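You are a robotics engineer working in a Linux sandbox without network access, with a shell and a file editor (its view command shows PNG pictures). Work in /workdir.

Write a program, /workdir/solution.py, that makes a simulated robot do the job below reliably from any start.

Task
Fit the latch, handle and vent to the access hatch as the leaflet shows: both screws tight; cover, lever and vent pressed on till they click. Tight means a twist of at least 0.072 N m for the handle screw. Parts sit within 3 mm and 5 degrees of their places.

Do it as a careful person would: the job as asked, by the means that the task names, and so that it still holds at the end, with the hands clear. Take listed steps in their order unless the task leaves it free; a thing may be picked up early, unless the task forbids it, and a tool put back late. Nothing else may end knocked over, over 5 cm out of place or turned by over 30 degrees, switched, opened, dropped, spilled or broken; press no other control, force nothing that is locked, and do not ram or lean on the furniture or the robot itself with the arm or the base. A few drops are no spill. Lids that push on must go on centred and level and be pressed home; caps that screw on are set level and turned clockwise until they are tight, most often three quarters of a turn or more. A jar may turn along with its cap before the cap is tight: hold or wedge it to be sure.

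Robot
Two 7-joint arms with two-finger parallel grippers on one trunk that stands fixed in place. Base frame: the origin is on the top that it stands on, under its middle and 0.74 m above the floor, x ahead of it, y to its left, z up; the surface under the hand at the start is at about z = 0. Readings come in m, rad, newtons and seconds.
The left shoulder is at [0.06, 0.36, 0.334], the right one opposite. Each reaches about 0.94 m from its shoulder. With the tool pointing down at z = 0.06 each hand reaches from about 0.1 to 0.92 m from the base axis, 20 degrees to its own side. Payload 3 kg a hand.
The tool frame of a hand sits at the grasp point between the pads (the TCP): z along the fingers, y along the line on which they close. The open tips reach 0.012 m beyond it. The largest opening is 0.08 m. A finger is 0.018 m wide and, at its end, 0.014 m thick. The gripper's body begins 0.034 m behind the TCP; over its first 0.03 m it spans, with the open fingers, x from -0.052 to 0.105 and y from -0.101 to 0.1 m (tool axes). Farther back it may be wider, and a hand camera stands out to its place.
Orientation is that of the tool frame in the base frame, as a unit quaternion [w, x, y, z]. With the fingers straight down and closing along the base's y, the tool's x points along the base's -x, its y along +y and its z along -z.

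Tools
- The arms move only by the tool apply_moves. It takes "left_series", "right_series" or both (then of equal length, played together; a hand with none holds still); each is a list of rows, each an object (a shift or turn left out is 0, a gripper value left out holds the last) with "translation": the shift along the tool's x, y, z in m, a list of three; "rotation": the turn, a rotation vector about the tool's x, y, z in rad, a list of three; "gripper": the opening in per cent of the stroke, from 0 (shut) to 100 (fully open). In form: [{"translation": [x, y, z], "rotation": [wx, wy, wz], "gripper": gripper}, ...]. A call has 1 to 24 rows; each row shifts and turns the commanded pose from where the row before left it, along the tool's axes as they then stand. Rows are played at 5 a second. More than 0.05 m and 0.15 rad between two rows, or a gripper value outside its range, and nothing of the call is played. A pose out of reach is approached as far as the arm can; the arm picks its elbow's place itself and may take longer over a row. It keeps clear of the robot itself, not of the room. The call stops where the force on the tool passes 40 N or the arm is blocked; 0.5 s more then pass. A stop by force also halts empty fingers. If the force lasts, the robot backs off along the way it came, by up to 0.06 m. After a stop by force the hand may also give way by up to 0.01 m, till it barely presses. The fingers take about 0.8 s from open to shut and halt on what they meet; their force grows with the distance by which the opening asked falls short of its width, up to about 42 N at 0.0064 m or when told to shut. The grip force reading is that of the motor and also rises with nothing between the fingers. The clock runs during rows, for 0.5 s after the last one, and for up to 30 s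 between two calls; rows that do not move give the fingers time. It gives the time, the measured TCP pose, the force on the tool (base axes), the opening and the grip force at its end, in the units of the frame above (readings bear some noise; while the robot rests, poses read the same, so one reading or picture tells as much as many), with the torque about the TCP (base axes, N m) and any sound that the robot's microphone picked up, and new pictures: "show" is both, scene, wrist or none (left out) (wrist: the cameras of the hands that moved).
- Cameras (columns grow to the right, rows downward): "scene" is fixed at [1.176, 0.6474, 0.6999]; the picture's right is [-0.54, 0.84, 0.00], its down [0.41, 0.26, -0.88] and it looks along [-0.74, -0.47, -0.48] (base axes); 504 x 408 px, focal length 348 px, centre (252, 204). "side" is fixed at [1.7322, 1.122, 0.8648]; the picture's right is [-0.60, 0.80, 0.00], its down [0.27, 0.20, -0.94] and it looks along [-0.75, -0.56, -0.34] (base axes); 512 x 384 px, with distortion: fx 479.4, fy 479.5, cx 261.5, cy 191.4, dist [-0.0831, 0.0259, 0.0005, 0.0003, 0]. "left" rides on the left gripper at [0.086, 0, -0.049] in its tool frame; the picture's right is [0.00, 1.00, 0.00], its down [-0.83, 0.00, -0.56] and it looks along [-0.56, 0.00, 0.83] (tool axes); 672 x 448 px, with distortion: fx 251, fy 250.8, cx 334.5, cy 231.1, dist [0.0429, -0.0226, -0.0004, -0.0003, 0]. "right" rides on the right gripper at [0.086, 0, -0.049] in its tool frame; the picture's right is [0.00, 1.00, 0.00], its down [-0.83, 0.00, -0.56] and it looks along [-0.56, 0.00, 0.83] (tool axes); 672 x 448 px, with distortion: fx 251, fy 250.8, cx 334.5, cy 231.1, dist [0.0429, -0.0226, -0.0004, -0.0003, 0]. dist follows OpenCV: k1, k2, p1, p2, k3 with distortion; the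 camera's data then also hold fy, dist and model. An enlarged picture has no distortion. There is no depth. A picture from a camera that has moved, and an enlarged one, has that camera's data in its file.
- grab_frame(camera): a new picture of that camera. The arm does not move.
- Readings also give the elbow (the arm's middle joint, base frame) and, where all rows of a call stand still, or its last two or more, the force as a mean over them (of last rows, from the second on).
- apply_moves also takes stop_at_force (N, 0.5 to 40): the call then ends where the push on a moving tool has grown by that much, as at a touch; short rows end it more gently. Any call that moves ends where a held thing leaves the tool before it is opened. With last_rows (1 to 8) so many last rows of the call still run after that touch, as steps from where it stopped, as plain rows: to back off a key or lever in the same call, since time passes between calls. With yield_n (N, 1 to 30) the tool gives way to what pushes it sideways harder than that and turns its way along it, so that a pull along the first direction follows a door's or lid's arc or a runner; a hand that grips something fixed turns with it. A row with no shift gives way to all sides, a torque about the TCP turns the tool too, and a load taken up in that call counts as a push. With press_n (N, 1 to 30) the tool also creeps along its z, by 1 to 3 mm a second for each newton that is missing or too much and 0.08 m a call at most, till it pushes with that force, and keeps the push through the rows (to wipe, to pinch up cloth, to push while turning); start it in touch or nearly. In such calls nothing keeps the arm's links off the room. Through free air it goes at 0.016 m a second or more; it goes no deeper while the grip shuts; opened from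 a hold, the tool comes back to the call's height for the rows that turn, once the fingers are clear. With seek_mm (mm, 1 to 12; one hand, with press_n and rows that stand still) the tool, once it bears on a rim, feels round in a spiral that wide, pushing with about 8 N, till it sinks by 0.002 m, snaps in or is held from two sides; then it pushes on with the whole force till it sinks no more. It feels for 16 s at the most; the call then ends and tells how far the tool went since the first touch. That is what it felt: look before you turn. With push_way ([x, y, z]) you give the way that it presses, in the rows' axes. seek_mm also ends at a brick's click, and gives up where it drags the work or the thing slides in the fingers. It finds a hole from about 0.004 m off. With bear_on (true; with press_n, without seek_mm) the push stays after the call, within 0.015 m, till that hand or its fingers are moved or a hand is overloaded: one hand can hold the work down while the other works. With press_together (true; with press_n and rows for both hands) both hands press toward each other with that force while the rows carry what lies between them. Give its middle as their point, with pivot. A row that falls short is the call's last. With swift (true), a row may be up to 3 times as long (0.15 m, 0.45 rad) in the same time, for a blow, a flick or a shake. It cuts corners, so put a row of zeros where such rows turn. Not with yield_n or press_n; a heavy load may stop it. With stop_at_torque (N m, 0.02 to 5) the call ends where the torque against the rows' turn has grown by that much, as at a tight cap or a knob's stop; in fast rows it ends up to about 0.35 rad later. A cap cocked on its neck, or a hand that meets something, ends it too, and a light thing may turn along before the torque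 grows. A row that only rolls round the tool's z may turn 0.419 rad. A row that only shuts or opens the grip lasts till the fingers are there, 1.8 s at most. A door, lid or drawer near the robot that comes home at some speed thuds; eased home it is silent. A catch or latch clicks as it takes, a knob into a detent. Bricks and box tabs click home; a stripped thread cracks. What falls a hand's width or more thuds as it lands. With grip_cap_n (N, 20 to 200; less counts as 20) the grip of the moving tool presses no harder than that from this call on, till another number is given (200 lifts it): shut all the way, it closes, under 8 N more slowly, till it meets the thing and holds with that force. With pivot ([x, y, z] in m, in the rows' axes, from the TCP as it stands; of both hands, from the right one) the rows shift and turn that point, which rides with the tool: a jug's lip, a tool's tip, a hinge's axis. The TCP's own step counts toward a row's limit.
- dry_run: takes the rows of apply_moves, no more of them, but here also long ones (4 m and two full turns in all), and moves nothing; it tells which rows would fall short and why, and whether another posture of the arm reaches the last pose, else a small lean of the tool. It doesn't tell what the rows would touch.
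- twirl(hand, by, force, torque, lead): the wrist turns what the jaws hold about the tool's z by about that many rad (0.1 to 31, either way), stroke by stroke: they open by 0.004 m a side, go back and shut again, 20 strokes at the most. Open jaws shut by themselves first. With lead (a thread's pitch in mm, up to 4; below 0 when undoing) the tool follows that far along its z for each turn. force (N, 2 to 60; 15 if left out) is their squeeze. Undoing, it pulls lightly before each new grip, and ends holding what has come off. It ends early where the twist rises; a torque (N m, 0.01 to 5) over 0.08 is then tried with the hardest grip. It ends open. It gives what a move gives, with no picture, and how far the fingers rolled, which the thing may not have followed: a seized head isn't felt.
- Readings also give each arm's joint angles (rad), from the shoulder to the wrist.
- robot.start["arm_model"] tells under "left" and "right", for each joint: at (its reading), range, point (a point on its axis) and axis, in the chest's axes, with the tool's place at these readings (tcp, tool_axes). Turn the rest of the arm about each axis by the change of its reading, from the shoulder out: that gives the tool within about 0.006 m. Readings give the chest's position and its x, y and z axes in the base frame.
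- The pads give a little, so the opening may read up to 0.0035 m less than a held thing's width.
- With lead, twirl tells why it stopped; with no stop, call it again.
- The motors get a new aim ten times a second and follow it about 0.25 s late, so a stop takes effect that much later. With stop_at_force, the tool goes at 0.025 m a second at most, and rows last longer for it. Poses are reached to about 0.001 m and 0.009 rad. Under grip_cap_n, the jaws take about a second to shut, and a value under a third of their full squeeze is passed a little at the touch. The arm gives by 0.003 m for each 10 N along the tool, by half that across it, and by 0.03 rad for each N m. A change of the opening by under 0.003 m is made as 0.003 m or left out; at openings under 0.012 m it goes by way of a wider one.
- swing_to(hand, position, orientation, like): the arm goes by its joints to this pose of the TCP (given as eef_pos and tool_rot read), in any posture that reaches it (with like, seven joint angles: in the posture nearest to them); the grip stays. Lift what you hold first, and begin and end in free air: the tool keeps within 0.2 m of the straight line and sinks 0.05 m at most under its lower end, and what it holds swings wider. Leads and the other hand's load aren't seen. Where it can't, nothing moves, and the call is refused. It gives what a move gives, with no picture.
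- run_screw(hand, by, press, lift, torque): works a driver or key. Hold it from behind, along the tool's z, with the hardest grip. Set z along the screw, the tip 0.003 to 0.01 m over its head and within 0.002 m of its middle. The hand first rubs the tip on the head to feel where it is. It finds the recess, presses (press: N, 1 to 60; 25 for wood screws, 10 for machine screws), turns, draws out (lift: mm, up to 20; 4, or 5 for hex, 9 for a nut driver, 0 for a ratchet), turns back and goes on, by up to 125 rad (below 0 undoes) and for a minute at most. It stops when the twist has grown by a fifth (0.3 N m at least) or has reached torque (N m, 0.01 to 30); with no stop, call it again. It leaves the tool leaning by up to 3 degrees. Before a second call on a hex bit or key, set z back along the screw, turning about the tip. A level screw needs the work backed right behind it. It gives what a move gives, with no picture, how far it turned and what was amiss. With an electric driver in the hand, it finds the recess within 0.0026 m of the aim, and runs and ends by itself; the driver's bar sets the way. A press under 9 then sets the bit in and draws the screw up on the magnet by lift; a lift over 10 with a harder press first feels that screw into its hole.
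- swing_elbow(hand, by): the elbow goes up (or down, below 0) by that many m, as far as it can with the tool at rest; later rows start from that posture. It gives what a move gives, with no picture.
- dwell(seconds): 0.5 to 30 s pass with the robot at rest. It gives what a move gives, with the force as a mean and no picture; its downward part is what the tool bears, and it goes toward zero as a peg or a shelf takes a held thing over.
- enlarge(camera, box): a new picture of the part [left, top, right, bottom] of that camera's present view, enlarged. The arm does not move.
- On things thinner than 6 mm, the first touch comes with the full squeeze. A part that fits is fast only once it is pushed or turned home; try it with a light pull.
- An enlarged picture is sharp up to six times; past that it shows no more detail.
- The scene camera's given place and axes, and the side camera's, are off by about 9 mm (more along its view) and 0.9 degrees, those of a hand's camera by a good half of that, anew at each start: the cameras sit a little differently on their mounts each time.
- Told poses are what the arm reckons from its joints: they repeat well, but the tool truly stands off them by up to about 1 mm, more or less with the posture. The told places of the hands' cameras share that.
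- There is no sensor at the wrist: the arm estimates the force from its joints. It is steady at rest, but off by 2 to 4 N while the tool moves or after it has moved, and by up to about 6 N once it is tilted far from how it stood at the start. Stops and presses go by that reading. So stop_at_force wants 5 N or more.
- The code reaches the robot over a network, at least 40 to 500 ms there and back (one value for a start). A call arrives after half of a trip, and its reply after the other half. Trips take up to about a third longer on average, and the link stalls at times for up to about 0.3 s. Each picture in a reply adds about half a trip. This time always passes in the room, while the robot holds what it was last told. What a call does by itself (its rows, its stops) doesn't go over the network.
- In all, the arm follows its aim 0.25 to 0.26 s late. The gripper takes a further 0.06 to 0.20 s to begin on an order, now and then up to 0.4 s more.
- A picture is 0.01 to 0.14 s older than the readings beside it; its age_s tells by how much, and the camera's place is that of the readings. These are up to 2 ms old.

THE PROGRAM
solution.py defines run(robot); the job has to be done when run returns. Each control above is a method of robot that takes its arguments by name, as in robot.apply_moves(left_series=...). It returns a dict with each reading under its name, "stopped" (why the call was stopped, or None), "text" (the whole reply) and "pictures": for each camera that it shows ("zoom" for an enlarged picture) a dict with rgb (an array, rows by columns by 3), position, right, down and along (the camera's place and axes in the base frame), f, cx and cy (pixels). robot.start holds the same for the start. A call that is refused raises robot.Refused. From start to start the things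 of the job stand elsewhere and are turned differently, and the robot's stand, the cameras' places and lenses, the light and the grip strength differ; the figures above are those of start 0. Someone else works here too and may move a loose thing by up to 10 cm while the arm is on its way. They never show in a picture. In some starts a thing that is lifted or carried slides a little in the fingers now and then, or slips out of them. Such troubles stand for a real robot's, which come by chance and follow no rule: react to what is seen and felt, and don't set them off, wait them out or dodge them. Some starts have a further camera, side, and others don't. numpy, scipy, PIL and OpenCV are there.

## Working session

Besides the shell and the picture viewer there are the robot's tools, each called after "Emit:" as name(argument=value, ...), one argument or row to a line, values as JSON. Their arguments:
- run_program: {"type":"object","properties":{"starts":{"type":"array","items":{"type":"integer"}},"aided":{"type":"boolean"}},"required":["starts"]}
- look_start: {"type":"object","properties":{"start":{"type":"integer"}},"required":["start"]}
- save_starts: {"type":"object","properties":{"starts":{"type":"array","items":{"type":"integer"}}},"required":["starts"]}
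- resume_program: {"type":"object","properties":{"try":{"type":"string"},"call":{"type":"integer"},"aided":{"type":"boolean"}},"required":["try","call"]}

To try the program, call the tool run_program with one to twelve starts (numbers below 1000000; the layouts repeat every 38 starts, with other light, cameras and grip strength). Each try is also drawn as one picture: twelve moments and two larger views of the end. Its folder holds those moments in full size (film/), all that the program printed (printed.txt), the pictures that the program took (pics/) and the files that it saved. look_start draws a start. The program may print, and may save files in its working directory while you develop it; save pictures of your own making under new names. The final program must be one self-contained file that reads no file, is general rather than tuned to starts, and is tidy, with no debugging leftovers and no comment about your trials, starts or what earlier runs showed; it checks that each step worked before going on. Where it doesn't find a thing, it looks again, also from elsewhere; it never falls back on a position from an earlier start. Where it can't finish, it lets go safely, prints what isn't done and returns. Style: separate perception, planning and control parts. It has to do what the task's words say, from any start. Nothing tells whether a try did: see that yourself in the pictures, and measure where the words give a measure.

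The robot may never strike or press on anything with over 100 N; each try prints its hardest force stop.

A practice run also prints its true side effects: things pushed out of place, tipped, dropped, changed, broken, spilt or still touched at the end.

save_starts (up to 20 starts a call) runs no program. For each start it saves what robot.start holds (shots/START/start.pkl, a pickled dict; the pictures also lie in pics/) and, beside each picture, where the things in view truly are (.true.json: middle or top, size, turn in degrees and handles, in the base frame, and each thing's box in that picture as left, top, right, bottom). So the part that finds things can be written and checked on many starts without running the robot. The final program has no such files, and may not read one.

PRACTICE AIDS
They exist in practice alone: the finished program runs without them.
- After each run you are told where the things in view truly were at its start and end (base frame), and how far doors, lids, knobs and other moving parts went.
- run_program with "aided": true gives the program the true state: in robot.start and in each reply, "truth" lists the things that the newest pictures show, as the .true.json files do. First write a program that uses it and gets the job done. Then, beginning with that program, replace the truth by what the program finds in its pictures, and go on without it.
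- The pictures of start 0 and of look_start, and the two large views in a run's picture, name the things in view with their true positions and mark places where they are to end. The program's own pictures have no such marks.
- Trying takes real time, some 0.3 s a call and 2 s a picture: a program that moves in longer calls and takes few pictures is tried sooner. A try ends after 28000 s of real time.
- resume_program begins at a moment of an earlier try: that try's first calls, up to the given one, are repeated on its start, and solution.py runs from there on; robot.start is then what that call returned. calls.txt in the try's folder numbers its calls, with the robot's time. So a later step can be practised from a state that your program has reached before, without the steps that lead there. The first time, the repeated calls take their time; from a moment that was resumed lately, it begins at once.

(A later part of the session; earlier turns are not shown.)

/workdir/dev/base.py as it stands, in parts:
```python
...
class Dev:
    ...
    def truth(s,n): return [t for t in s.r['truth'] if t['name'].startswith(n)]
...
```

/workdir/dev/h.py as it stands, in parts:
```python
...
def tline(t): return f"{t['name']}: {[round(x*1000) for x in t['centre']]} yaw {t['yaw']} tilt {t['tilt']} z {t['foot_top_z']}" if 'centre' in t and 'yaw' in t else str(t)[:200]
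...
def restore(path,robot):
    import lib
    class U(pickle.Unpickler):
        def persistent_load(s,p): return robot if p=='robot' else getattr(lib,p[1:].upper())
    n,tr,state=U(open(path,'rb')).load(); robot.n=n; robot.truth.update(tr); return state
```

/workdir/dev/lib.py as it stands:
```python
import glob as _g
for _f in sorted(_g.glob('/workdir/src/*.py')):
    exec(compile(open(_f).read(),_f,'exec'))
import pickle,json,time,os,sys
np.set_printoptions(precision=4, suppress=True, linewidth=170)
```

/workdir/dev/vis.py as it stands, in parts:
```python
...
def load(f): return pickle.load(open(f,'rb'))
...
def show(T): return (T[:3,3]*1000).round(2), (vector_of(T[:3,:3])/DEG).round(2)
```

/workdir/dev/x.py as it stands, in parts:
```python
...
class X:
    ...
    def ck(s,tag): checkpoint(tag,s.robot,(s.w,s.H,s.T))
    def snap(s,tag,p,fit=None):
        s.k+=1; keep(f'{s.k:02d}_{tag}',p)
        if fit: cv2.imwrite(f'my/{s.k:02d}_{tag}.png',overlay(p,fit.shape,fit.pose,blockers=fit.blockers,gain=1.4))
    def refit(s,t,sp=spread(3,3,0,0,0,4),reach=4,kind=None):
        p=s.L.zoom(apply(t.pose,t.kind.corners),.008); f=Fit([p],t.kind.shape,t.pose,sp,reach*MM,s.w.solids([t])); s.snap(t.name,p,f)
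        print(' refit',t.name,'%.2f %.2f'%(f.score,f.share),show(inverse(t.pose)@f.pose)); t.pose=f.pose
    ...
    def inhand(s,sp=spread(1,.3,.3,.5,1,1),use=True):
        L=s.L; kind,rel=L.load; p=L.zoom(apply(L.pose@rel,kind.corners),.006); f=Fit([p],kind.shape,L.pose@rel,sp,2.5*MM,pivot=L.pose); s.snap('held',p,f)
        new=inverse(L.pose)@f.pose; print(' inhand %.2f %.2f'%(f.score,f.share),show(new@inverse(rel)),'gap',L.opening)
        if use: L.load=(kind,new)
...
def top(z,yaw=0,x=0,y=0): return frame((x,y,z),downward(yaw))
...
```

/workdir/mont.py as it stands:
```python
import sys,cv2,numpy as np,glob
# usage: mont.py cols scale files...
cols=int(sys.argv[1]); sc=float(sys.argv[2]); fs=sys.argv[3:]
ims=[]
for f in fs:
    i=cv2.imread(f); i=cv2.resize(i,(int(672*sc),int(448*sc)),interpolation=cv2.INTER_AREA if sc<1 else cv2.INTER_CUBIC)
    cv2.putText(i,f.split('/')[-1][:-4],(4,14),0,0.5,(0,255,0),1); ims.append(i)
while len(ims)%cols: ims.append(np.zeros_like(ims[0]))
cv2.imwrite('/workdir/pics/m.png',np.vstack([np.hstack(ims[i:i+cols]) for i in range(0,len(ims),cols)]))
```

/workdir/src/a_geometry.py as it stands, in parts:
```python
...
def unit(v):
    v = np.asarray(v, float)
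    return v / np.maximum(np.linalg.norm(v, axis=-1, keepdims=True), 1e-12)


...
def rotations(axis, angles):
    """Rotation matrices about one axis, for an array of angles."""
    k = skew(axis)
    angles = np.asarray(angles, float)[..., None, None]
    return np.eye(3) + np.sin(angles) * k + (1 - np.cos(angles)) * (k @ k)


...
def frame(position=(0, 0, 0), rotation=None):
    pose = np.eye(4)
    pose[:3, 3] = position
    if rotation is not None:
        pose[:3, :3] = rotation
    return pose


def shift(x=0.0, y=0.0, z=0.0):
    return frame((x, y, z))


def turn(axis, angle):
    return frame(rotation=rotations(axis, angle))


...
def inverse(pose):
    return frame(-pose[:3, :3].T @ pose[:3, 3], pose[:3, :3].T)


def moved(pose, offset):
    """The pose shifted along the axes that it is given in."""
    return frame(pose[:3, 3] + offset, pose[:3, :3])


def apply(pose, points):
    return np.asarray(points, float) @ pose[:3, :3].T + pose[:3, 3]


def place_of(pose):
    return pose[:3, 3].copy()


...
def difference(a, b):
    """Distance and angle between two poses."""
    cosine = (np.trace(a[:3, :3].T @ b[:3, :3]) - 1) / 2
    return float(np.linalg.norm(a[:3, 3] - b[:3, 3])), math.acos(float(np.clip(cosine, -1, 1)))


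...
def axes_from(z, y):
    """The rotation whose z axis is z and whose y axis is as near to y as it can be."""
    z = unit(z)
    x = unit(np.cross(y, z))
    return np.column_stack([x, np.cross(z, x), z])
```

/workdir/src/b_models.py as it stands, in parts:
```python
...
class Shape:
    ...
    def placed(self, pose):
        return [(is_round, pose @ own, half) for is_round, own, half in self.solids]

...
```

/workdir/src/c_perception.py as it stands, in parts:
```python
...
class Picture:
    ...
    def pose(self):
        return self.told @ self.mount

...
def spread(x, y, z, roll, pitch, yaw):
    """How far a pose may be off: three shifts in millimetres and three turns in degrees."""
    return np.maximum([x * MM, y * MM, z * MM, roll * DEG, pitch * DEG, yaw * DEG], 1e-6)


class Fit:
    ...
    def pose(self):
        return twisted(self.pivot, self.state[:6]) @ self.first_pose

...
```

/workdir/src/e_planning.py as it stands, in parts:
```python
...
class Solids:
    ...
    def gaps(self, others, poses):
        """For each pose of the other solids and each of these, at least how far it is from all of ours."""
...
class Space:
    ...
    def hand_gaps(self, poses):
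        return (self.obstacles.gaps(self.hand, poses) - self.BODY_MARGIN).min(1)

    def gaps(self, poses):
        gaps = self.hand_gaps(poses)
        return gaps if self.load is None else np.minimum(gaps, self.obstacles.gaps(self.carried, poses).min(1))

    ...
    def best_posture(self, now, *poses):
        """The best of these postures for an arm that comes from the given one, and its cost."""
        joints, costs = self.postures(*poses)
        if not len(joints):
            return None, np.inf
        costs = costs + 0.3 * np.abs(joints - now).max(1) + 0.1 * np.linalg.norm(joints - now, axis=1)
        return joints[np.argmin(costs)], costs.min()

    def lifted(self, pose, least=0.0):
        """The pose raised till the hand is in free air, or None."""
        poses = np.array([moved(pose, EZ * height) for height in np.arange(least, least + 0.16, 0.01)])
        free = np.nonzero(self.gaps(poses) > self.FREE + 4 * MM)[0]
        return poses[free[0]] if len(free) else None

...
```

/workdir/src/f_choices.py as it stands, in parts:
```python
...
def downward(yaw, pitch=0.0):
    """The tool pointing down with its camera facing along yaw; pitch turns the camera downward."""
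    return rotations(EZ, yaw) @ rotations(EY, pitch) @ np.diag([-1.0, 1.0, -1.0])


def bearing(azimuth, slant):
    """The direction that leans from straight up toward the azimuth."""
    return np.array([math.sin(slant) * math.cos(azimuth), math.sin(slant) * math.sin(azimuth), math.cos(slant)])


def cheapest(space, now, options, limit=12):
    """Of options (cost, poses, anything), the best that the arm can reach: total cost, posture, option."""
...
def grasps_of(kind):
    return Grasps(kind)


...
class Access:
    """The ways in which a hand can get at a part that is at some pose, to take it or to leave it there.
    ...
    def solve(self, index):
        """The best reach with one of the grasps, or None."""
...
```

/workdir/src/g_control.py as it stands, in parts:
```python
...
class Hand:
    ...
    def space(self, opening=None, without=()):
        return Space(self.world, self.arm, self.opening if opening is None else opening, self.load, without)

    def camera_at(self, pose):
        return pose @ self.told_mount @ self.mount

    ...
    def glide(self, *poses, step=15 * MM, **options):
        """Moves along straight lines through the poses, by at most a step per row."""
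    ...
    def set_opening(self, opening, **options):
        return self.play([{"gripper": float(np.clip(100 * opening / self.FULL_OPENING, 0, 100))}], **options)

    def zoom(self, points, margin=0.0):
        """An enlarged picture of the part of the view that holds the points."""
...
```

```bash
cd /workdir; cat > dev/exp.py <<'E'
from x import *
def run(robot):
    s=X(robot,'/workdir/runs/014_start12/my/ck_screws.pkl'); L=s.L; T=s.T; h=T['hatch']
    t=T['driver']; t.pose=s.w.bench@DRIVER_IN_HOLDER
    best=None
    for k in range(4):
        g=t.pose@turn(EZ,k*np.pi/2)@top(.198); sp=L.space(.06,[t]); q,c=sp.best_posture(L.joints,moved(g,EZ*.05),g,moved(g,EZ*.1)); print(k,c,sp.hand_gaps([g]))
        if best is None or c<best[0]: best=c,q,g
    _,q,g=best; L.set_opening(.065); L.go(moved(g,EZ*.06),q); old=t.pose; s.refit(t,spread(2,2,1,1,1,4))
    g=t.pose@inverse(old)@g; L.glide(moved(g,EZ*.03)); r=L.glide(g,step=6*MM,stop_at_force=8); print(r['stopped'],L.force)
    r=L.set_opening(0); print('gap',L.opening,L.force); L.load=(DRIVER,inverse(L.pose)@t.pose); t.pose=None
    L.glide(moved(L.aim,EZ*.09)); print(L.force); s.inhand(spread(1,.5,1,1,1,1)); s.ck('driver')
    for n,lean in(('screw0',0),('screw0',40),('screw0',58)):
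        sc=T[n]; head=apply(sc.pose,(0,0,.0036)); ax=sc.pose[:3,2]; az=math.atan2(ax[1],ax[0]); print('head',head,ax)
        zdir=bearing(az,lean*DEG); opts=[]
        for k in range(12):
            P=frame(head+unit(ax*(1,1,0))*(.0015 if lean==0 else .0003),axes_from(zdir,np.cross(EZ,ax))@rotations(EZ,k*np.pi/6))
            tool=P@inverse(L.load[1]); sp=L.space(None,[sc]); up=sp.lifted(tool,.03)
            if up is not None and sp.hand_gaps([tool])[0]>0: opts.append((0,[up,tool]))
        _,q,o=cheapest(L.space(None,[sc]),L.joints,opts)
        if q is None: print('no',lean); continue
        up,tool=o[1]; L.go(up,q); L.glide(moved(tool,EZ*.008)); r=L.glide(tool,step=2*MM,stop_at_force=6); print(r['stopped'],L.force)
        s.snap('touch',L.zoom([head],.025)); L.glide(moved(L.aim,EZ*.02),step=4*MM); s.snap('up',L.zoom([head],.035)); print([tline(x) for x in s.robot.truth['screws']]); L.glide(up)
E
```

```text
(no output)
```

Emit:
resume_program(
  try="014_start12",
  call=88,
  aided=true,
)

```text
start 12: the program ran to its end; ended at 166 s after 31 calls; force stops 0; side effects: hatch rack power is still touched; picture: runs/016_start12/film.png
truly, at the start (base frame, m): access hatch middle [0.517, 0.104, 0.029], turned 177.0 degrees; tubular latch middle [0.525, 0.288, 0.009], turned 40.0 degrees; square spindle middle [0.261, 0.212, 0.04], turned 180.0 degrees; spring cassette middle [0.81, 0.22, 0.005], turned -17.0 degrees; inner rose plate middle [0.737, 0.135, 0.005], turned 3.0 degrees; handle screw middle [0.439, 0.292, 0.003], turned 143.0 degrees; handle screw middle [0.449, 0.242, 0.003], turned 136.0 degrees; rose cover middle [0.661, 0.26, 0.008], turned -94.0 degrees; lever handle middle [0.334, 0.293, 0.034], turned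 -90.0 degrees; round vent middle [0.792, 0.282, 0.011], turned -180.0 degrees; access hatch leaflet middle [0.528, -0.114, 0.203], turned 180.0 degrees; electric cross screwdriver middle [0.293, 0.091, 0.159], turned 180.0 degrees; heating manifold leaflet middle [0.522, -0.331, 0.203], turned 0.0 degrees
truly, at the end (base frame, m): access hatch middle [0.517, 0.104, 0.029], turned 177.0 degrees; tubular latch middle [0.458, 0.177, 0.031], turned 177.0 degrees; square spindle middle [0.457, 0.151, 0.054], turned 177.0 degrees; inner rose plate middle [0.457, 0.149, 0.057], turned -3.0 degrees; handle screw middle [0.441, 0.294, 0.003], turned -160.0 degrees; handle screw middle [0.449, 0.242, 0.003], turned 136.0 degrees; rose cover middle [0.661, 0.26, 0.008], turned -94.0 degrees; lever handle middle [0.334, 0.293, 0.034], turned -90.0 degrees; round vent middle [0.792, 0.282, 0.011], turned -180.0 degrees; electric cross screwdriver middle [0.554, 0.21, 0.116], turned -165.0 degrees; way bar (green end pushed in: it drives in; red: o middle [0.519, 0.239, 0.092], slid to 0.005 (shut -0.005, open 0.005); electric cross screwdriver shaft middle [0.48, 0.259, 0.062], turned to -0.0 degrees (shut 0.0, open 360.0); access hatch leaflet middle [0.528, -0.114, 0.203], turned 180.0 degrees; flow knob middle [0.93, 0.16, 0.013], turned 180.0 degrees; knob insert middle [0.93, 0.24, 0.008], turned 180.0 degrees; trim sleeve middle [0.93, 0.07, 0.021], turned 180.0 degrees
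truly, parts that move: way bar (green end pushed in: it drives in; red: o slides from -5 (shut) to 5 (open) mm: 5 at the start, 5 to 5 on the way, 5 at the end; electric cross screwdriver shaft turns from 0 (shut) to 360 (open) degrees: -0 at the start, -0 to -0 on the way, -0 at the end
0 0.6564733719843752 [0.037]
1 1.8096405116375258 [0.037]
2 1.2374875643590049 [0.037]
3 0.7956857816333325 [0.037]
 refit driver 0.95 0.89 (array([3.49, 0.31, 0.49]), array([-0.33, -0.81, -0.01]))
None [ 0.6 -0.7 -0.8]
gap 0.042 [ 0.6 -0.6 -0.8]
[ 0.2  0.5 -3.9]
 inhand 0.88 0.87 (array([-0.24,  0.21, -0.59]), array([ 0.25, -0.52,  0.27])) gap 0.042
CHECKPOINT driver call 97 t 141.1
head [0.4476 0.2837 0.0046] [ 0.8229 -0.5578 -0.108 ]
None [-0.1  1.2 -3.8]
['handle screw: [440, 292, 3] yaw -150.0 tilt 83 z [-0.004, 0.01]', 'handle screw: [449, 242, 3] yaw 136.0 tilt 83 z [-0.004, 0.01]']
head [0.4476 0.2837 0.0046] [ 0.8229 -0.5578 -0.108 ]
None [-1.9 -1.1 -2.5]
['handle screw: [441, 294, 3] yaw -160.0 tilt 83 z [-0.003, 0.01]', 'handle screw: [449, 242, 3] yaw 136.0 tilt 83 z [-0.004, 0.01]']
head [0.4476 0.2837 0.0046] [ 0.8229 -0.5578 -0.108 ]
None [-2.9 -3.2 -2.8]
['handle screw: [441, 294, 3] yaw -160.0 tilt 83 z [-0.003, 0.01]', 'handle screw: [449, 242, 3] yaw 136.0 tilt 83 z [-0.004, 0.01]']
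```

```bash
cd /workdir; python3 mont.py 4 0.6 runs/016_start12/my/*.png
```

```text
(no output)
```

View /workdir/pics/m.png

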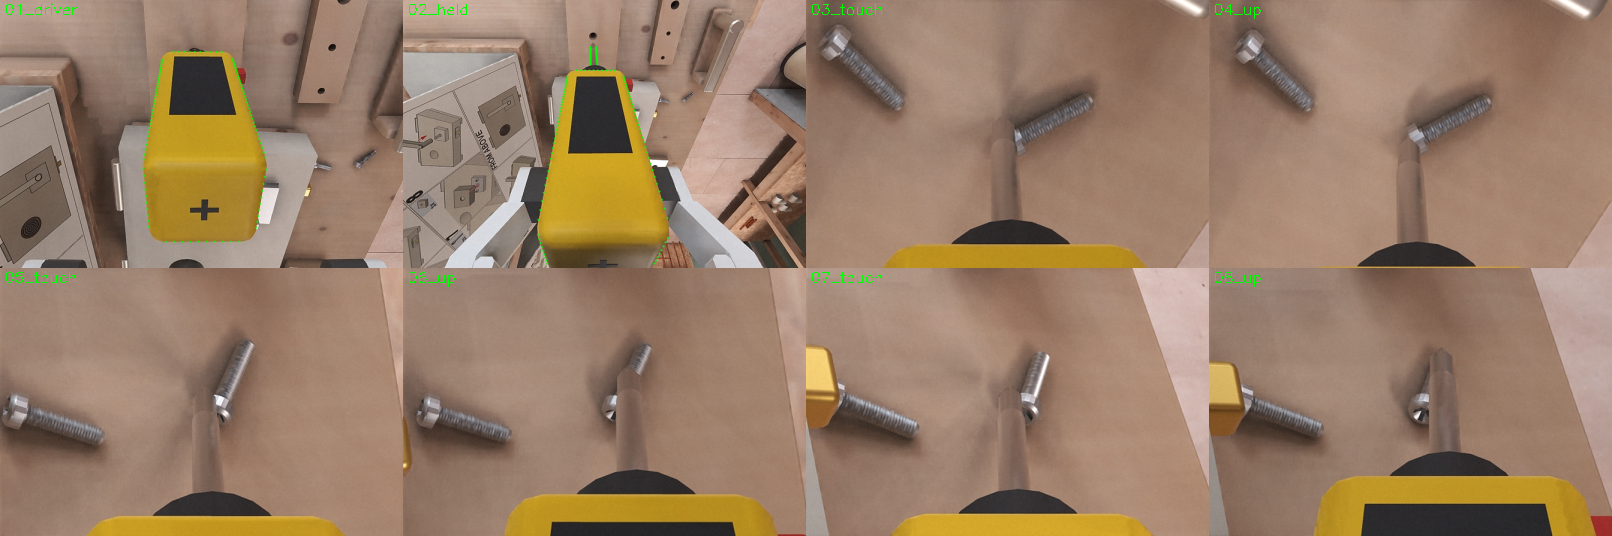

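```bash
cd /workdir; cat > dev/exp.py <<'E'
from x import *
def look_screw(s,t):
    L=s.L; c=t.middle; pts=c+np.array([[.02,.02,0],[-.02,-.02,0],[.02,-.02,0],[-.02,.02,0]]); p=L.zoom(pts)
    bl=L.load[0].shape.placed(L.pose@L.load[1]) if L.load else []; p.in_the_way+=bl
    a0=math.atan2(t.pose[1,2],t.pose[0,2]); fs=[]
    for a in(-.4,-.2,0,.2,.4):
        P=frame(c)@turn(EZ,a)@frame(-c)@t.pose; fs.append(Fit([p],SCREW.shape,P,spread(3,3,0,0,0,15),4*MM))
    f=max(fs,key=lambda f:f.score); print('screw',f.score,show(inverse(t.pose)@f.pose)); t.pose=f.pose; s.snap('screw',p,f)
def run(robot):
    s=X(robot,'/workdir/runs/016_start12/my/ck_driver.pkl'); L=s.L; T=s.T; h=T['hatch']
    for n,lean,gap in(('screw0',60,-.001),('screw0',40,0),('screw0',0,.002)):
        sc=T[n]
        for it in range(2):
            head=apply(sc.pose,(0,0,.0036)); ax=sc.pose[:3,2]; az=math.atan2(ax[1],ax[0])
            zdir=bearing(az,lean*DEG); opts=[]
            for k in range(12):
                P=frame(head+unit(ax*(1,1,0))*gap-EZ*(.002 if lean==0 else 0),axes_from(zdir,np.cross(EZ,ax))@rotations(EZ,k*np.pi/6))
                tool=P@inverse(L.load[1]); sp=L.space(None,[sc]); up=sp.lifted(tool@shift(z=-.015),.01)
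                if up is not None and sp.hand_gaps([tool])[0]>0: opts.append((.3*difference(tool,L.pose)[1],[up,tool]))
            _,q,o=cheapest(L.space(None,[sc]),L.joints,opts)
            up,tool=o[1]
            if it==0: L.go(up,q); look_screw(s,sc)
        L.glide(tool@shift(z=-.012)); r=L.glide(tool,step=2*MM,stop_at_force=6); print(r['stopped'],L.force)
        s.snap('touch',L.zoom([head],.02)); s.robot.dwell(seconds=1); L.glide(moved(L.aim,EZ*.015),step=2*MM); s.snap('up',L.zoom([head],.025)); print([tline(x) for x in s.robot.truth['screws']]); L.glide(up)
E
```

```text
(no output)
```

Emit:
resume_program(
  try="016_start12",
  call=97,
  aided=true,
)

```text
start 12: the program ran to its end; ended at 176 s after 28 calls; force stops 0; side effects: hatch rack power is still touched; picture: runs/017_start12/film.png
truly, at the start (base frame, m): access hatch middle [0.517, 0.104, 0.029], turned 177.0 degrees; tubular latch middle [0.525, 0.288, 0.009], turned 40.0 degrees; square spindle middle [0.261, 0.212, 0.04], turned 180.0 degrees; spring cassette middle [0.81, 0.22, 0.005], turned -17.0 degrees; inner rose plate middle [0.737, 0.135, 0.005], turned 3.0 degrees; handle screw middle [0.439, 0.292, 0.003], turned 143.0 degrees; handle screw middle [0.449, 0.242, 0.003], turned 136.0 degrees; rose cover middle [0.661, 0.26, 0.008], turned -94.0 degrees; lever handle middle [0.334, 0.293, 0.034], turned -90.0 degrees; round vent middle [0.792, 0.282, 0.011], turned -180.0 degrees; access hatch leaflet middle [0.528, -0.114, 0.203], turned 180.0 degrees; electric cross screwdriver middle [0.293, 0.091, 0.159], turned 180.0 degrees; heating manifold leaflet middle [0.522, -0.331, 0.203], turned 0.0 degrees
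truly, at the end (base frame, m): access hatch middle [0.517, 0.104, 0.029], turned 177.0 degrees; tubular latch middle [0.458, 0.177, 0.031], turned 177.0 degrees; square spindle middle [0.457, 0.151, 0.054], turned 177.0 degrees; inner rose plate middle [0.457, 0.149, 0.057], turned -3.0 degrees; handle screw middle [0.439, 0.296, 0.003], turned 80.0 degrees; handle screw middle [0.449, 0.242, 0.003], turned 136.0 degrees; rose cover middle [0.661, 0.26, 0.008], turned -94.0 degrees; lever handle middle [0.334, 0.293, 0.034], turned -90.0 degrees; round vent middle [0.792, 0.282, 0.011], turned -180.0 degrees; electric cross screwdriver middle [0.451, 0.282, 0.18], turned 172.0 degrees; way bar (green end pushed in: it drives in; red: o middle [0.45, 0.287, 0.129], slid to 0.005 (shut -0.005, open 0.005); electric cross screwdriver shaft middle [0.447, 0.283, 0.076], turned to -0.0 degrees (shut 0.0, open 360.0); access hatch leaflet middle [0.528, -0.114, 0.203], turned 180.0 degrees; heating manifold leaflet middle [0.522, -0.331, 0.203], turned 0.0 degrees
truly, parts that move: way bar (green end pushed in: it drives in; red: o slides from -5 (shut) to 5 (open) mm: 5 at the start, 5 to 5 on the way, 5 at the end; electric cross screwdriver shaft turns from 0 (shut) to 360 (open) degrees: -0 at the start, -0 to -0 on the way, -0 at the end
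screw 0.6169136030033673 (array([0.14, 1.08, 1.28]), array([-3.71, -0.  ,  0.4 ]))
stopped in row 3 (left hand): the force on the tool changed by as much as was asked; the commanded pose now lies on the row's line, as far along as the tool got [-1.3 -2.4 -1.4]
['handle screw: [439, 291, 3] yaw -152.0 tilt 83 z [-0.004, 0.01]', 'handle screw: [449, 242, 3] yaw 136.0 tilt 83 z [-0.004, 0.01]']
screw 0.685242574884042 (array([ 0.25, -0.34,  2.28]), array([ 0.6 ,  0.  , -0.07]))
None [-0.5 -1.9 -1.7]
['handle screw: [438, 293, 3] yaw -152.0 tilt 83 z [-0.004, 0.01]', 'handle screw: [449, 242, 3] yaw 136.0 tilt 83 z [-0.004, 0.01]']
screw 0.5404510305812501 (array([-0.08, -1.51, -0.7 ]), array([-1.59,  0.  ,  0.17]))
None [ 0.4 -0.5 -3.9]
['handle screw: [439, 296, 3] yaw 80.0 tilt 83 z [-0.004, 0.01]', 'handle screw: [449, 242, 3] yaw 136.0 tilt 83 z [-0.004, 0.01]']
```

```bash
cd /workdir
cat > dev/t3.py <<'E'
from x import *
class R: pass
import lib
class Fake:
    n=0; truth={}
w,H,T=restore('/workdir/runs/014_start12/my/ck_screws.pkl',Fake()); L=H['left']; h=T['hatch']; g=grasps_of(SCREW); t=T['screw0']
for sx in(-1,1):
  for dz in (.012,.017):
    seat=h.pose@SPINDLE_AXIS@shift(sx*SCREW_PITCH,0,.062+dz)
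    t0=time.time(); b=Access(L,SCREW,seat,g,.005,[t],way=-.018*EZ); print('acc',time.time()-t0)
    ok=np.isfinite(b.costs.min(1)); leans=np.round(np.arccos(-b.tools[:,0,2,2])/DEG*np.sign(b.tools[:,0,2,0]))
    print(sx,dz,sorted(set(leans[ok])))
    print([ (l,b.solve(i) is not None) for l in sorted(set(leans[ok])) for i in [np.argmin(np.where(ok&(leans==l),g.costs+b.costs.min(1),np.inf))]])
a=Access(L,SCREW,t.pose,g,.008,[t]); ok=np.isfinite(a.costs.min(1)); print(sorted(set(leans[ok])))
E
cd dev; python3 t3.py
```

```text
acc 3.277158498764038
-1 0.012 [np.float64(-60.0), np.float64(-53.0), np.float64(-52.0), np.float64(-45.0), np.float64(-38.0), np.float64(-37.0), np.float64(-30.0), np.float64(-23.0), np.float64(-22.0), np.float64(-15.0), np.float64(-8.0), np.float64(-7.0), np.float64(0.0), np.float64(7.0), np.float64(8.0), np.float64(15.0), np.float64(22.0), np.float64(23.0), np.float64(30.0), np.float64(37.0), np.float64(38.0), np.float64(45.0), np.float64(52.0), np.float64(53.0), np.float64(60.0)]
[(np.float64(-60.0), True), (np.float64(-53.0), True), (np.float64(-52.0), True), (np.float64(-45.0), True), (np.float64(-38.0), True), (np.float64(-37.0), True), (np.float64(-30.0), True), (np.float64(-23.0), True), (np.float64(-22.0), True), (np.float64(-15.0), True), (np.float64(-8.0), True), (np.float64(-7.0), True), (np.float64(0.0), True), (np.float64(7.0), True), (np.float64(8.0), True), (np.float64(15.0), True), (np.float64(22.0), True), (np.float64(23.0), True), (np.float64(30.0), True), (np.float64(37.0), True), (np.float64(38.0), True), (np.float64(45.0), True), (np.float64(52.0), True), (np.float64(53.0), True), (np.float64(60.0), True)]
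acc 2.689328908920288
-1 0.017 [np.float64(-60.0), np.float64(-53.0), np.float64(-52.0), np.float64(-45.0), np.float64(-38.0), np.float64(-37.0), np.float64(-30.0), np.float64(-23.0), np.float64(-22.0), np.float64(-15.0), np.float64(-8.0), np.float64(-7.0), np.float64(0.0), np.float64(7.0), np.float64(8.0), np.float64(15.0), np.float64(22.0), np.float64(23.0), np.float64(30.0), np.float64(37.0), np.float64(38.0), np.float64(45.0), np.float64(52.0), np.float64(53.0), np.float64(60.0)]
[(np.float64(-60.0), True), (np.float64(-53.0), True), (np.float64(-52.0), True), (np.float64(-45.0), True), (np.float64(-38.0), True), (np.float64(-37.0), True), (np.float64(-30.0), True), (np.float64(-23.0), True), (np.float64(-22.0), True), (np.float64(-15.0), True), (np.float64(-8.0), True), (np.float64(-7.0), True), (np.float64(0.0), True), (np.float64(7.0), True), (np.float64(8.0), True), (np.float64(15.0), True), (np.float64(22.0), True), (np.float64(23.0), True), (np.float64(30.0), True), (np.float64(37.0), True), (np.float64(38.0), True), (np.float64(45.0), True), (np.float64(52.0), True), (np.float64(53.0), True), (np.float64(60.0), True)]
acc 2.5449447631835938
1 0.012 [np.float64(-60.0), np.float64(-53.0), np.float64(-52.0), np.float64(-45.0), np.float64(-38.0), np.float64(-37.0), np.float64(-30.0), np.float64(-23.0), np.float64(-22.0), np.float64(-15.0), np.float64(-8.0), np.float64(-7.0), np.float64(0.0), np.float64(7.0), np.float64(8.0), np.float64(15.0), np.float64(22.0), np.float64(23.0), np.float64(30.0), np.float64(37.0), np.float64(38.0), np.float64(45.0), np.float64(52.0), np.float64(53.0), np.float64(60.0)]
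[(np.float64(-60.0), True), (np.float64(-53.0), True), (np.float64(-52.0), True), (np.float64(-45.0), False), (np.float64(-38.0), True), (np.float64(-37.0), True), (np.float64(-30.0), True), (np.float64(-23.0), True), (np.float64(-22.0), True), (np.float64(-15.0), True), (np.float64(-8.0), True), (np.float64(-7.0), True), (np.float64(0.0), True), (np.float64(7.0), True), (np.float64(8.0), True), (np.float64(15.0), True), (np.float64(22.0), True), (np.float64(23.0), True), (np.float64(30.0), True), (np.float64(37.0), True), (np.float64(38.0), True), (np.float64(45.0), True), (np.float64(52.0), True), (np.float64(53.0), True), (np.float64(60.0), True)]
acc 2.7991719245910645
1 0.017 [np.float64(-60.0), np.float64(-53.0), np.float64(-52.0), np.float64(-45.0), np.float64(-38.0), np.float64(-37.0), np.float64(-30.0), np.float64(-23.0), np.float64(-22.0), np.float64(-15.0), np.float64(-8.0), np.float64(-7.0), np.float64(0.0), np.float64(7.0), np.float64(8.0), np.float64(15.0), np.float64(22.0), np.float64(23.0), np.float64(30.0), np.float64(37.0), np.float64(38.0), np.float64(45.0), np.float64(52.0), np.float64(53.0), np.float64(60.0)]
[(np.float64(-60.0), True), (np.float64(-53.0), True), (np.float64(-52.0), True), (np.float64(-45.0), False), (np.float64(-38.0), True), (np.float64(-37.0), True), (np.float64(-30.0), True), (np.float64(-23.0), True), (np.float64(-22.0), True), (np.float64(-15.0), True), (np.float64(-8.0), True), (np.float64(-7.0), True), (np.float64(0.0), True), (np.float64(7.0), True), (np.float64(8.0), True), (np.float64(15.0), True), (np.float64(22.0), True), (np.float64(23.0), True), (np.float64(30.0), True), (np.float64(37.0), True), (np.float64(38.0), True), (np.float64(45.0), True), (np.float64(52.0), True), (np.float64(53.0), True), (np.float64(60.0), True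)]
[]
```

```bash
cd /workdir; python3 mont.py 3 1.2 shots/2/pics/000_scene.png shots/15/pics/000_scene.png shots/20/pics/000_scene.png shots/3/pics/000_right.png shots/23/pics/000_right.png shots/20/pics/000_right.png; ls runs/003_start3 runs/006_start15 runs/006_start15/my | head -40
```

```text
runs/003_start3:
calls.txt
film
film.png
pics
printed.txt
solution.py

runs/006_start15:
picsls: cannot access 'runs/006_start15/my': No such file or directory
```

View /workdir/pics/m.png

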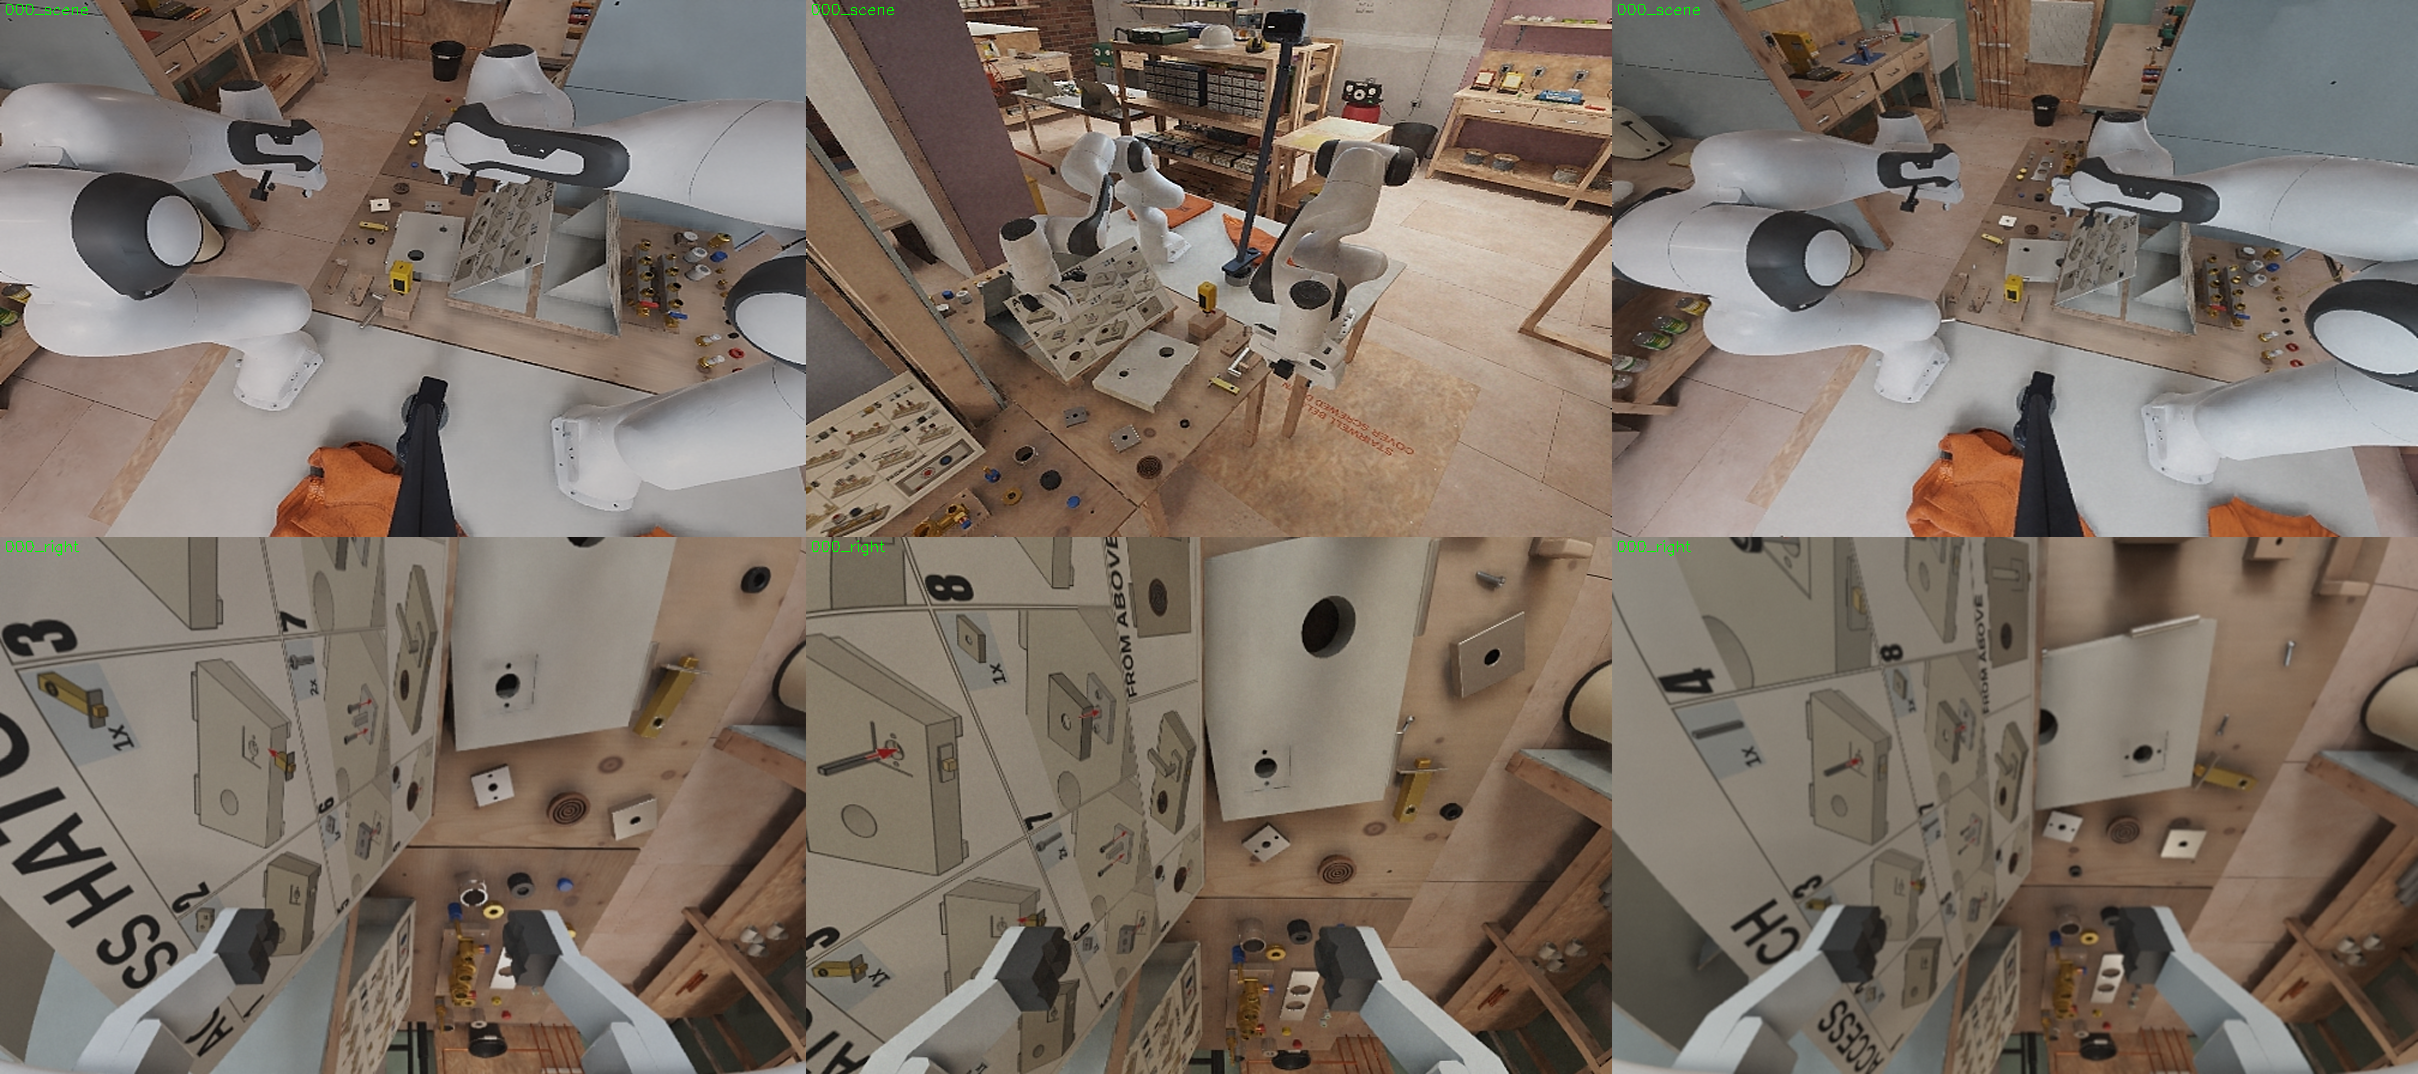

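```bash
cd /workdir; cat > dev/exp.py <<'E'
from x import *
def run(robot):
    s=X(robot); L=s.L; B=s.w.bench; pickle.dump((B,s.T['hatch'].pose),open('my_b.pkl','wb')); print(show(B))
    k=0
    for eye,tgt in(((.10,.27,.075),(.06,-.1,.05)),((.42,.27,.075),(.42,-.1,.05)),((.53,.12,.085),(.40,-.12,.05)),((.25,.33,.09),(.25,-.1,.05)),((.2,.2,.3),(.05,-.15,.1)),((.3,.2,.3),(.45,-.15,.1))):
        eye=apply(B,eye); tgt=apply(B,tgt); d=tgt-eye; az=math.atan2(d[1],d[0]); best=None
        for pitch in(-25,-15,0):
          for up in(0,.02,.04,.07,.1):
            R=downward(az+np.pi,-pitch*DEG*-1); pose=frame(eye+EZ*up-R@place_of(L.told_mount),R); sp=L.space()
            if best is None and sp.gaps([pose])[0]>.008 and sp.best_posture(L.joints,pose)[0] is not None: best=pose
        if best is None: print('none'); continue
        try: L.go(best)
        except Trouble as e: print(e); continue
        c=L.camera_at(L.pose); s.snap('v',L.zoom([apply(c,(x,y,1)) for x in(-.7,.7) for y in(-.9,.05)]))
E
```

```text
(no output)
```

Emit:
run_program(
  starts=[20],
  aided=true,
)

```text
start 20: the program ran to its end; ended at 42 s after 28 calls; force stops 0; side effects: none; picture: runs/018_start20/film.png
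truly, at the start (base frame, m): access hatch middle [0.522, 0.101, 0.029], turned 101.0 degrees; tubular latch middle [0.604, 0.315, 0.009], turned -15.0 degrees; spring cassette middle [0.806, 0.122, 0.005], turned 29.0 degrees; inner rose plate middle [0.699, 0.087, 0.005], turned 74.0 degrees; handle screw middle [0.446, 0.332, 0.003], turned 86.0 degrees; handle screw middle [0.53, 0.288, 0.003], turned 107.0 degrees; rose cover middle [0.73, 0.293, 0.008], turned 89.0 degrees; lever handle middle [0.241, 0.347, 0.01], turned 25.0 degrees; round vent middle [0.702, 0.188, 0.011], turned 72.0 degrees; access hatch leaflet middle [0.525, -0.068, 0.203], turned -179.0 degrees; electric cross screwdriver middle [0.293, 0.141, 0.159], turned 180.0 degrees; heating manifold leaflet middle [0.522, -0.281, 0.203], turned 0.0 degrees; electric cross screwdriver shaft middle [0.293, 0.14, 0.055], turned to -0.0 degrees (shut 0.0, open 360.0)
truly, at the end (base frame, m): access hatch middle [0.522, 0.101, 0.029], turned 101.0 degrees; tubular latch middle [0.604, 0.315, 0.009], turned -15.0 degrees; spring cassette middle [0.806, 0.122, 0.005], turned 29.0 degrees; inner rose plate middle [0.699, 0.087, 0.005], turned 74.0 degrees; handle screw middle [0.446, 0.332, 0.003], turned 86.0 degrees; handle screw middle [0.53, 0.288, 0.003], turned 107.0 degrees; rose cover middle [0.73, 0.293, 0.008], turned 89.0 degrees; lever handle middle [0.241, 0.347, 0.01], turned 25.0 degrees; round vent middle [0.702, 0.188, 0.011], turned 72.0 degrees; electric cross screwdriver middle [0.293, 0.141, 0.159], turned 180.0 degrees
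truly, parts that move: electric cross screwdriver shaft turns from 0 (shut) to 360 (open) degrees: -0 at the start, -0 to -0 on the way, -0 at the end; way bar (green end pushed in: it drives in; red: o slides from -5 (shut) to 5 (open) mm: 5 at the start, 5 to 5 on the way, 5 at the end
mount (array([ 2.72, -3.38,  2.93]), array([-0.22,  0.74, -0.23])) (array([526.7 , 101.88,   0.  ]), array([  0.  ,  -0.  , -78.81])) 0.7795453563861467
(array([292., 140.,   0.]), array([0., 0., 0.]))
```

```bash
cd /workdir; python3 mont.py 3 1.0 runs/018_start20/my/*.png
```

```text
(no output)
```

View /workdir/pics/m.png

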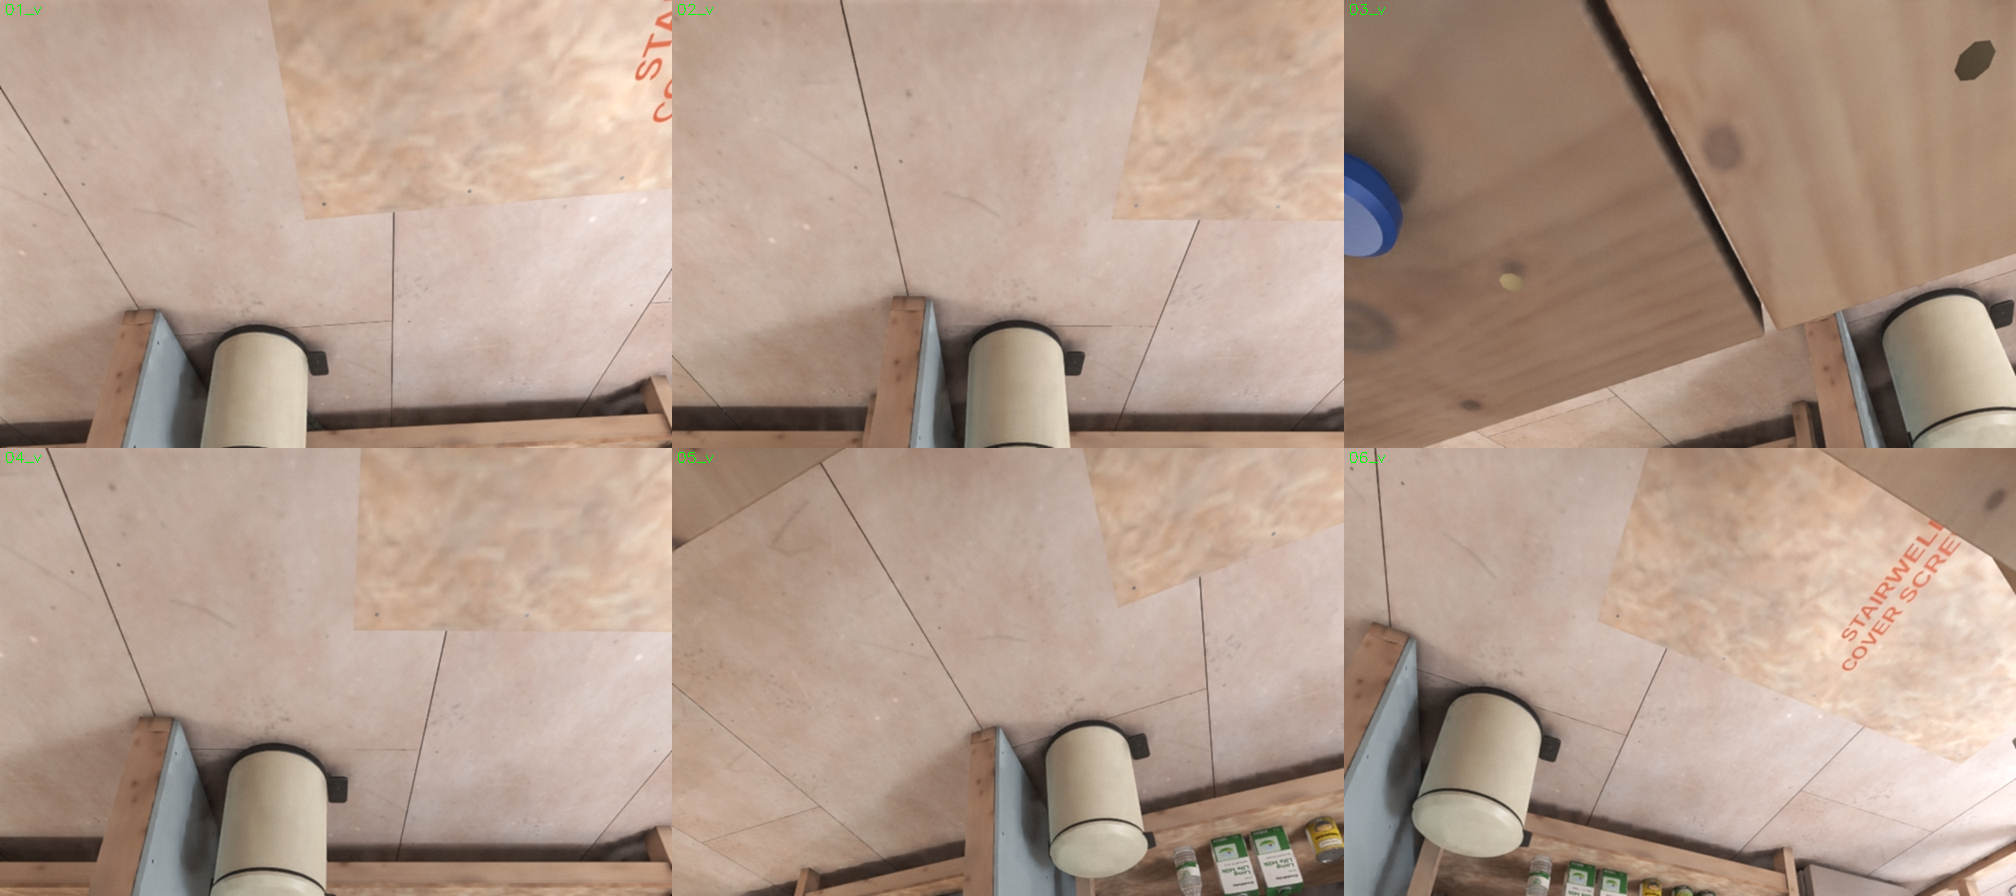

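```bash
cd /workdir; sed -i 's/downward(az+np.pi,/downward(az,/; s/c=L.camera_at(L.pose); s.snap.*/s.snap("v",L.zoom([tgt],.11))/' dev/exp.py; cat dev/exp.py | tail -5
```

```text
            if best is None and sp.gaps([pose])[0]>.008 and sp.best_posture(L.joints,pose)[0] is not None: best=pose
        if best is None: print('none'); continue
        try: L.go(best)
        except Trouble as e: print(e); continue
        s.snap("v",L.zoom([tgt],.11))
```

Emit:
run_program(
  starts=[20],
  aided=true,
)

```text
start 20: the program ran to its end; ended at 34 s after 25 calls; force stops 0; side effects: none; picture: runs/019_start20/film.png
truly, at the start (base frame, m): access hatch middle [0.522, 0.101, 0.029], turned 101.0 degrees; tubular latch middle [0.604, 0.315, 0.009], turned -15.0 degrees; spring cassette middle [0.806, 0.122, 0.005], turned 29.0 degrees; inner rose plate middle [0.699, 0.087, 0.005], turned 74.0 degrees; handle screw middle [0.446, 0.332, 0.003], turned 86.0 degrees; handle screw middle [0.53, 0.288, 0.003], turned 107.0 degrees; rose cover middle [0.73, 0.293, 0.008], turned 89.0 degrees; lever handle middle [0.241, 0.347, 0.01], turned 25.0 degrees; round vent middle [0.702, 0.188, 0.011], turned 72.0 degrees; access hatch leaflet middle [0.525, -0.068, 0.203], turned -179.0 degrees; electric cross screwdriver middle [0.293, 0.141, 0.159], turned 180.0 degrees; heating manifold leaflet middle [0.522, -0.281, 0.203], turned 0.0 degrees; electric cross screwdriver shaft middle [0.293, 0.14, 0.055], turned to -0.0 degrees (shut 0.0, open 360.0)
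truly, at the end (base frame, m): access hatch middle [0.522, 0.101, 0.029], turned 101.0 degrees; tubular latch middle [0.604, 0.315, 0.009], turned -15.0 degrees; spring cassette middle [0.806, 0.122, 0.005], turned 29.0 degrees; inner rose plate middle [0.699, 0.087, 0.005], turned 74.0 degrees; handle screw middle [0.446, 0.332, 0.003], turned 86.0 degrees; handle screw middle [0.53, 0.288, 0.003], turned 107.0 degrees; rose cover middle [0.73, 0.293, 0.008], turned 89.0 degrees; lever handle middle [0.241, 0.347, 0.01], turned 25.0 degrees; round vent middle [0.702, 0.188, 0.011], turned 72.0 degrees; access hatch leaflet middle [0.525, -0.068, 0.203], turned -179.0 degrees; electric cross screwdriver middle [0.293, 0.141, 0.159], turned 180.0 degrees; flow knob middle [0.93, 0.21, 0.013], turned 180.0 degrees; knob insert middle [0.93, 0.29, 0.008], turned -180.0 degrees; trim sleeve middle [0.93, 0.12, 0.021], turned -180.0 degrees; electric cross screwdriver shaft middle [0.293, 0.14, 0.055], turned to -0.0 degrees (shut 0.0, open 360.0)
truly, parts that move: electric cross screwdriver shaft turns from 0 (shut) to 360 (open) degrees: -0 at the start, -0 to -0 on the way, -0 at the end; way bar (green end pushed in: it drives in; red: o slides from -5 (shut) to 5 (open) mm: 5 at the start, 5 to 5 on the way, 5 at the end
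mount (array([ 2.71, -3.36,  2.84]), array([-0.23,  0.74, -0.2 ])) (array([526.66, 101.93,   0.  ]), array([  0.  ,  -0.  , -78.82])) 0.7759885361426704
(array([292., 140.,   0.]), array([0., 0., 0.]))
```

```bash
cd /workdir; python3 mont.py 3 1.0 runs/019_start20/my/*.png
```

```text
(no output)
```

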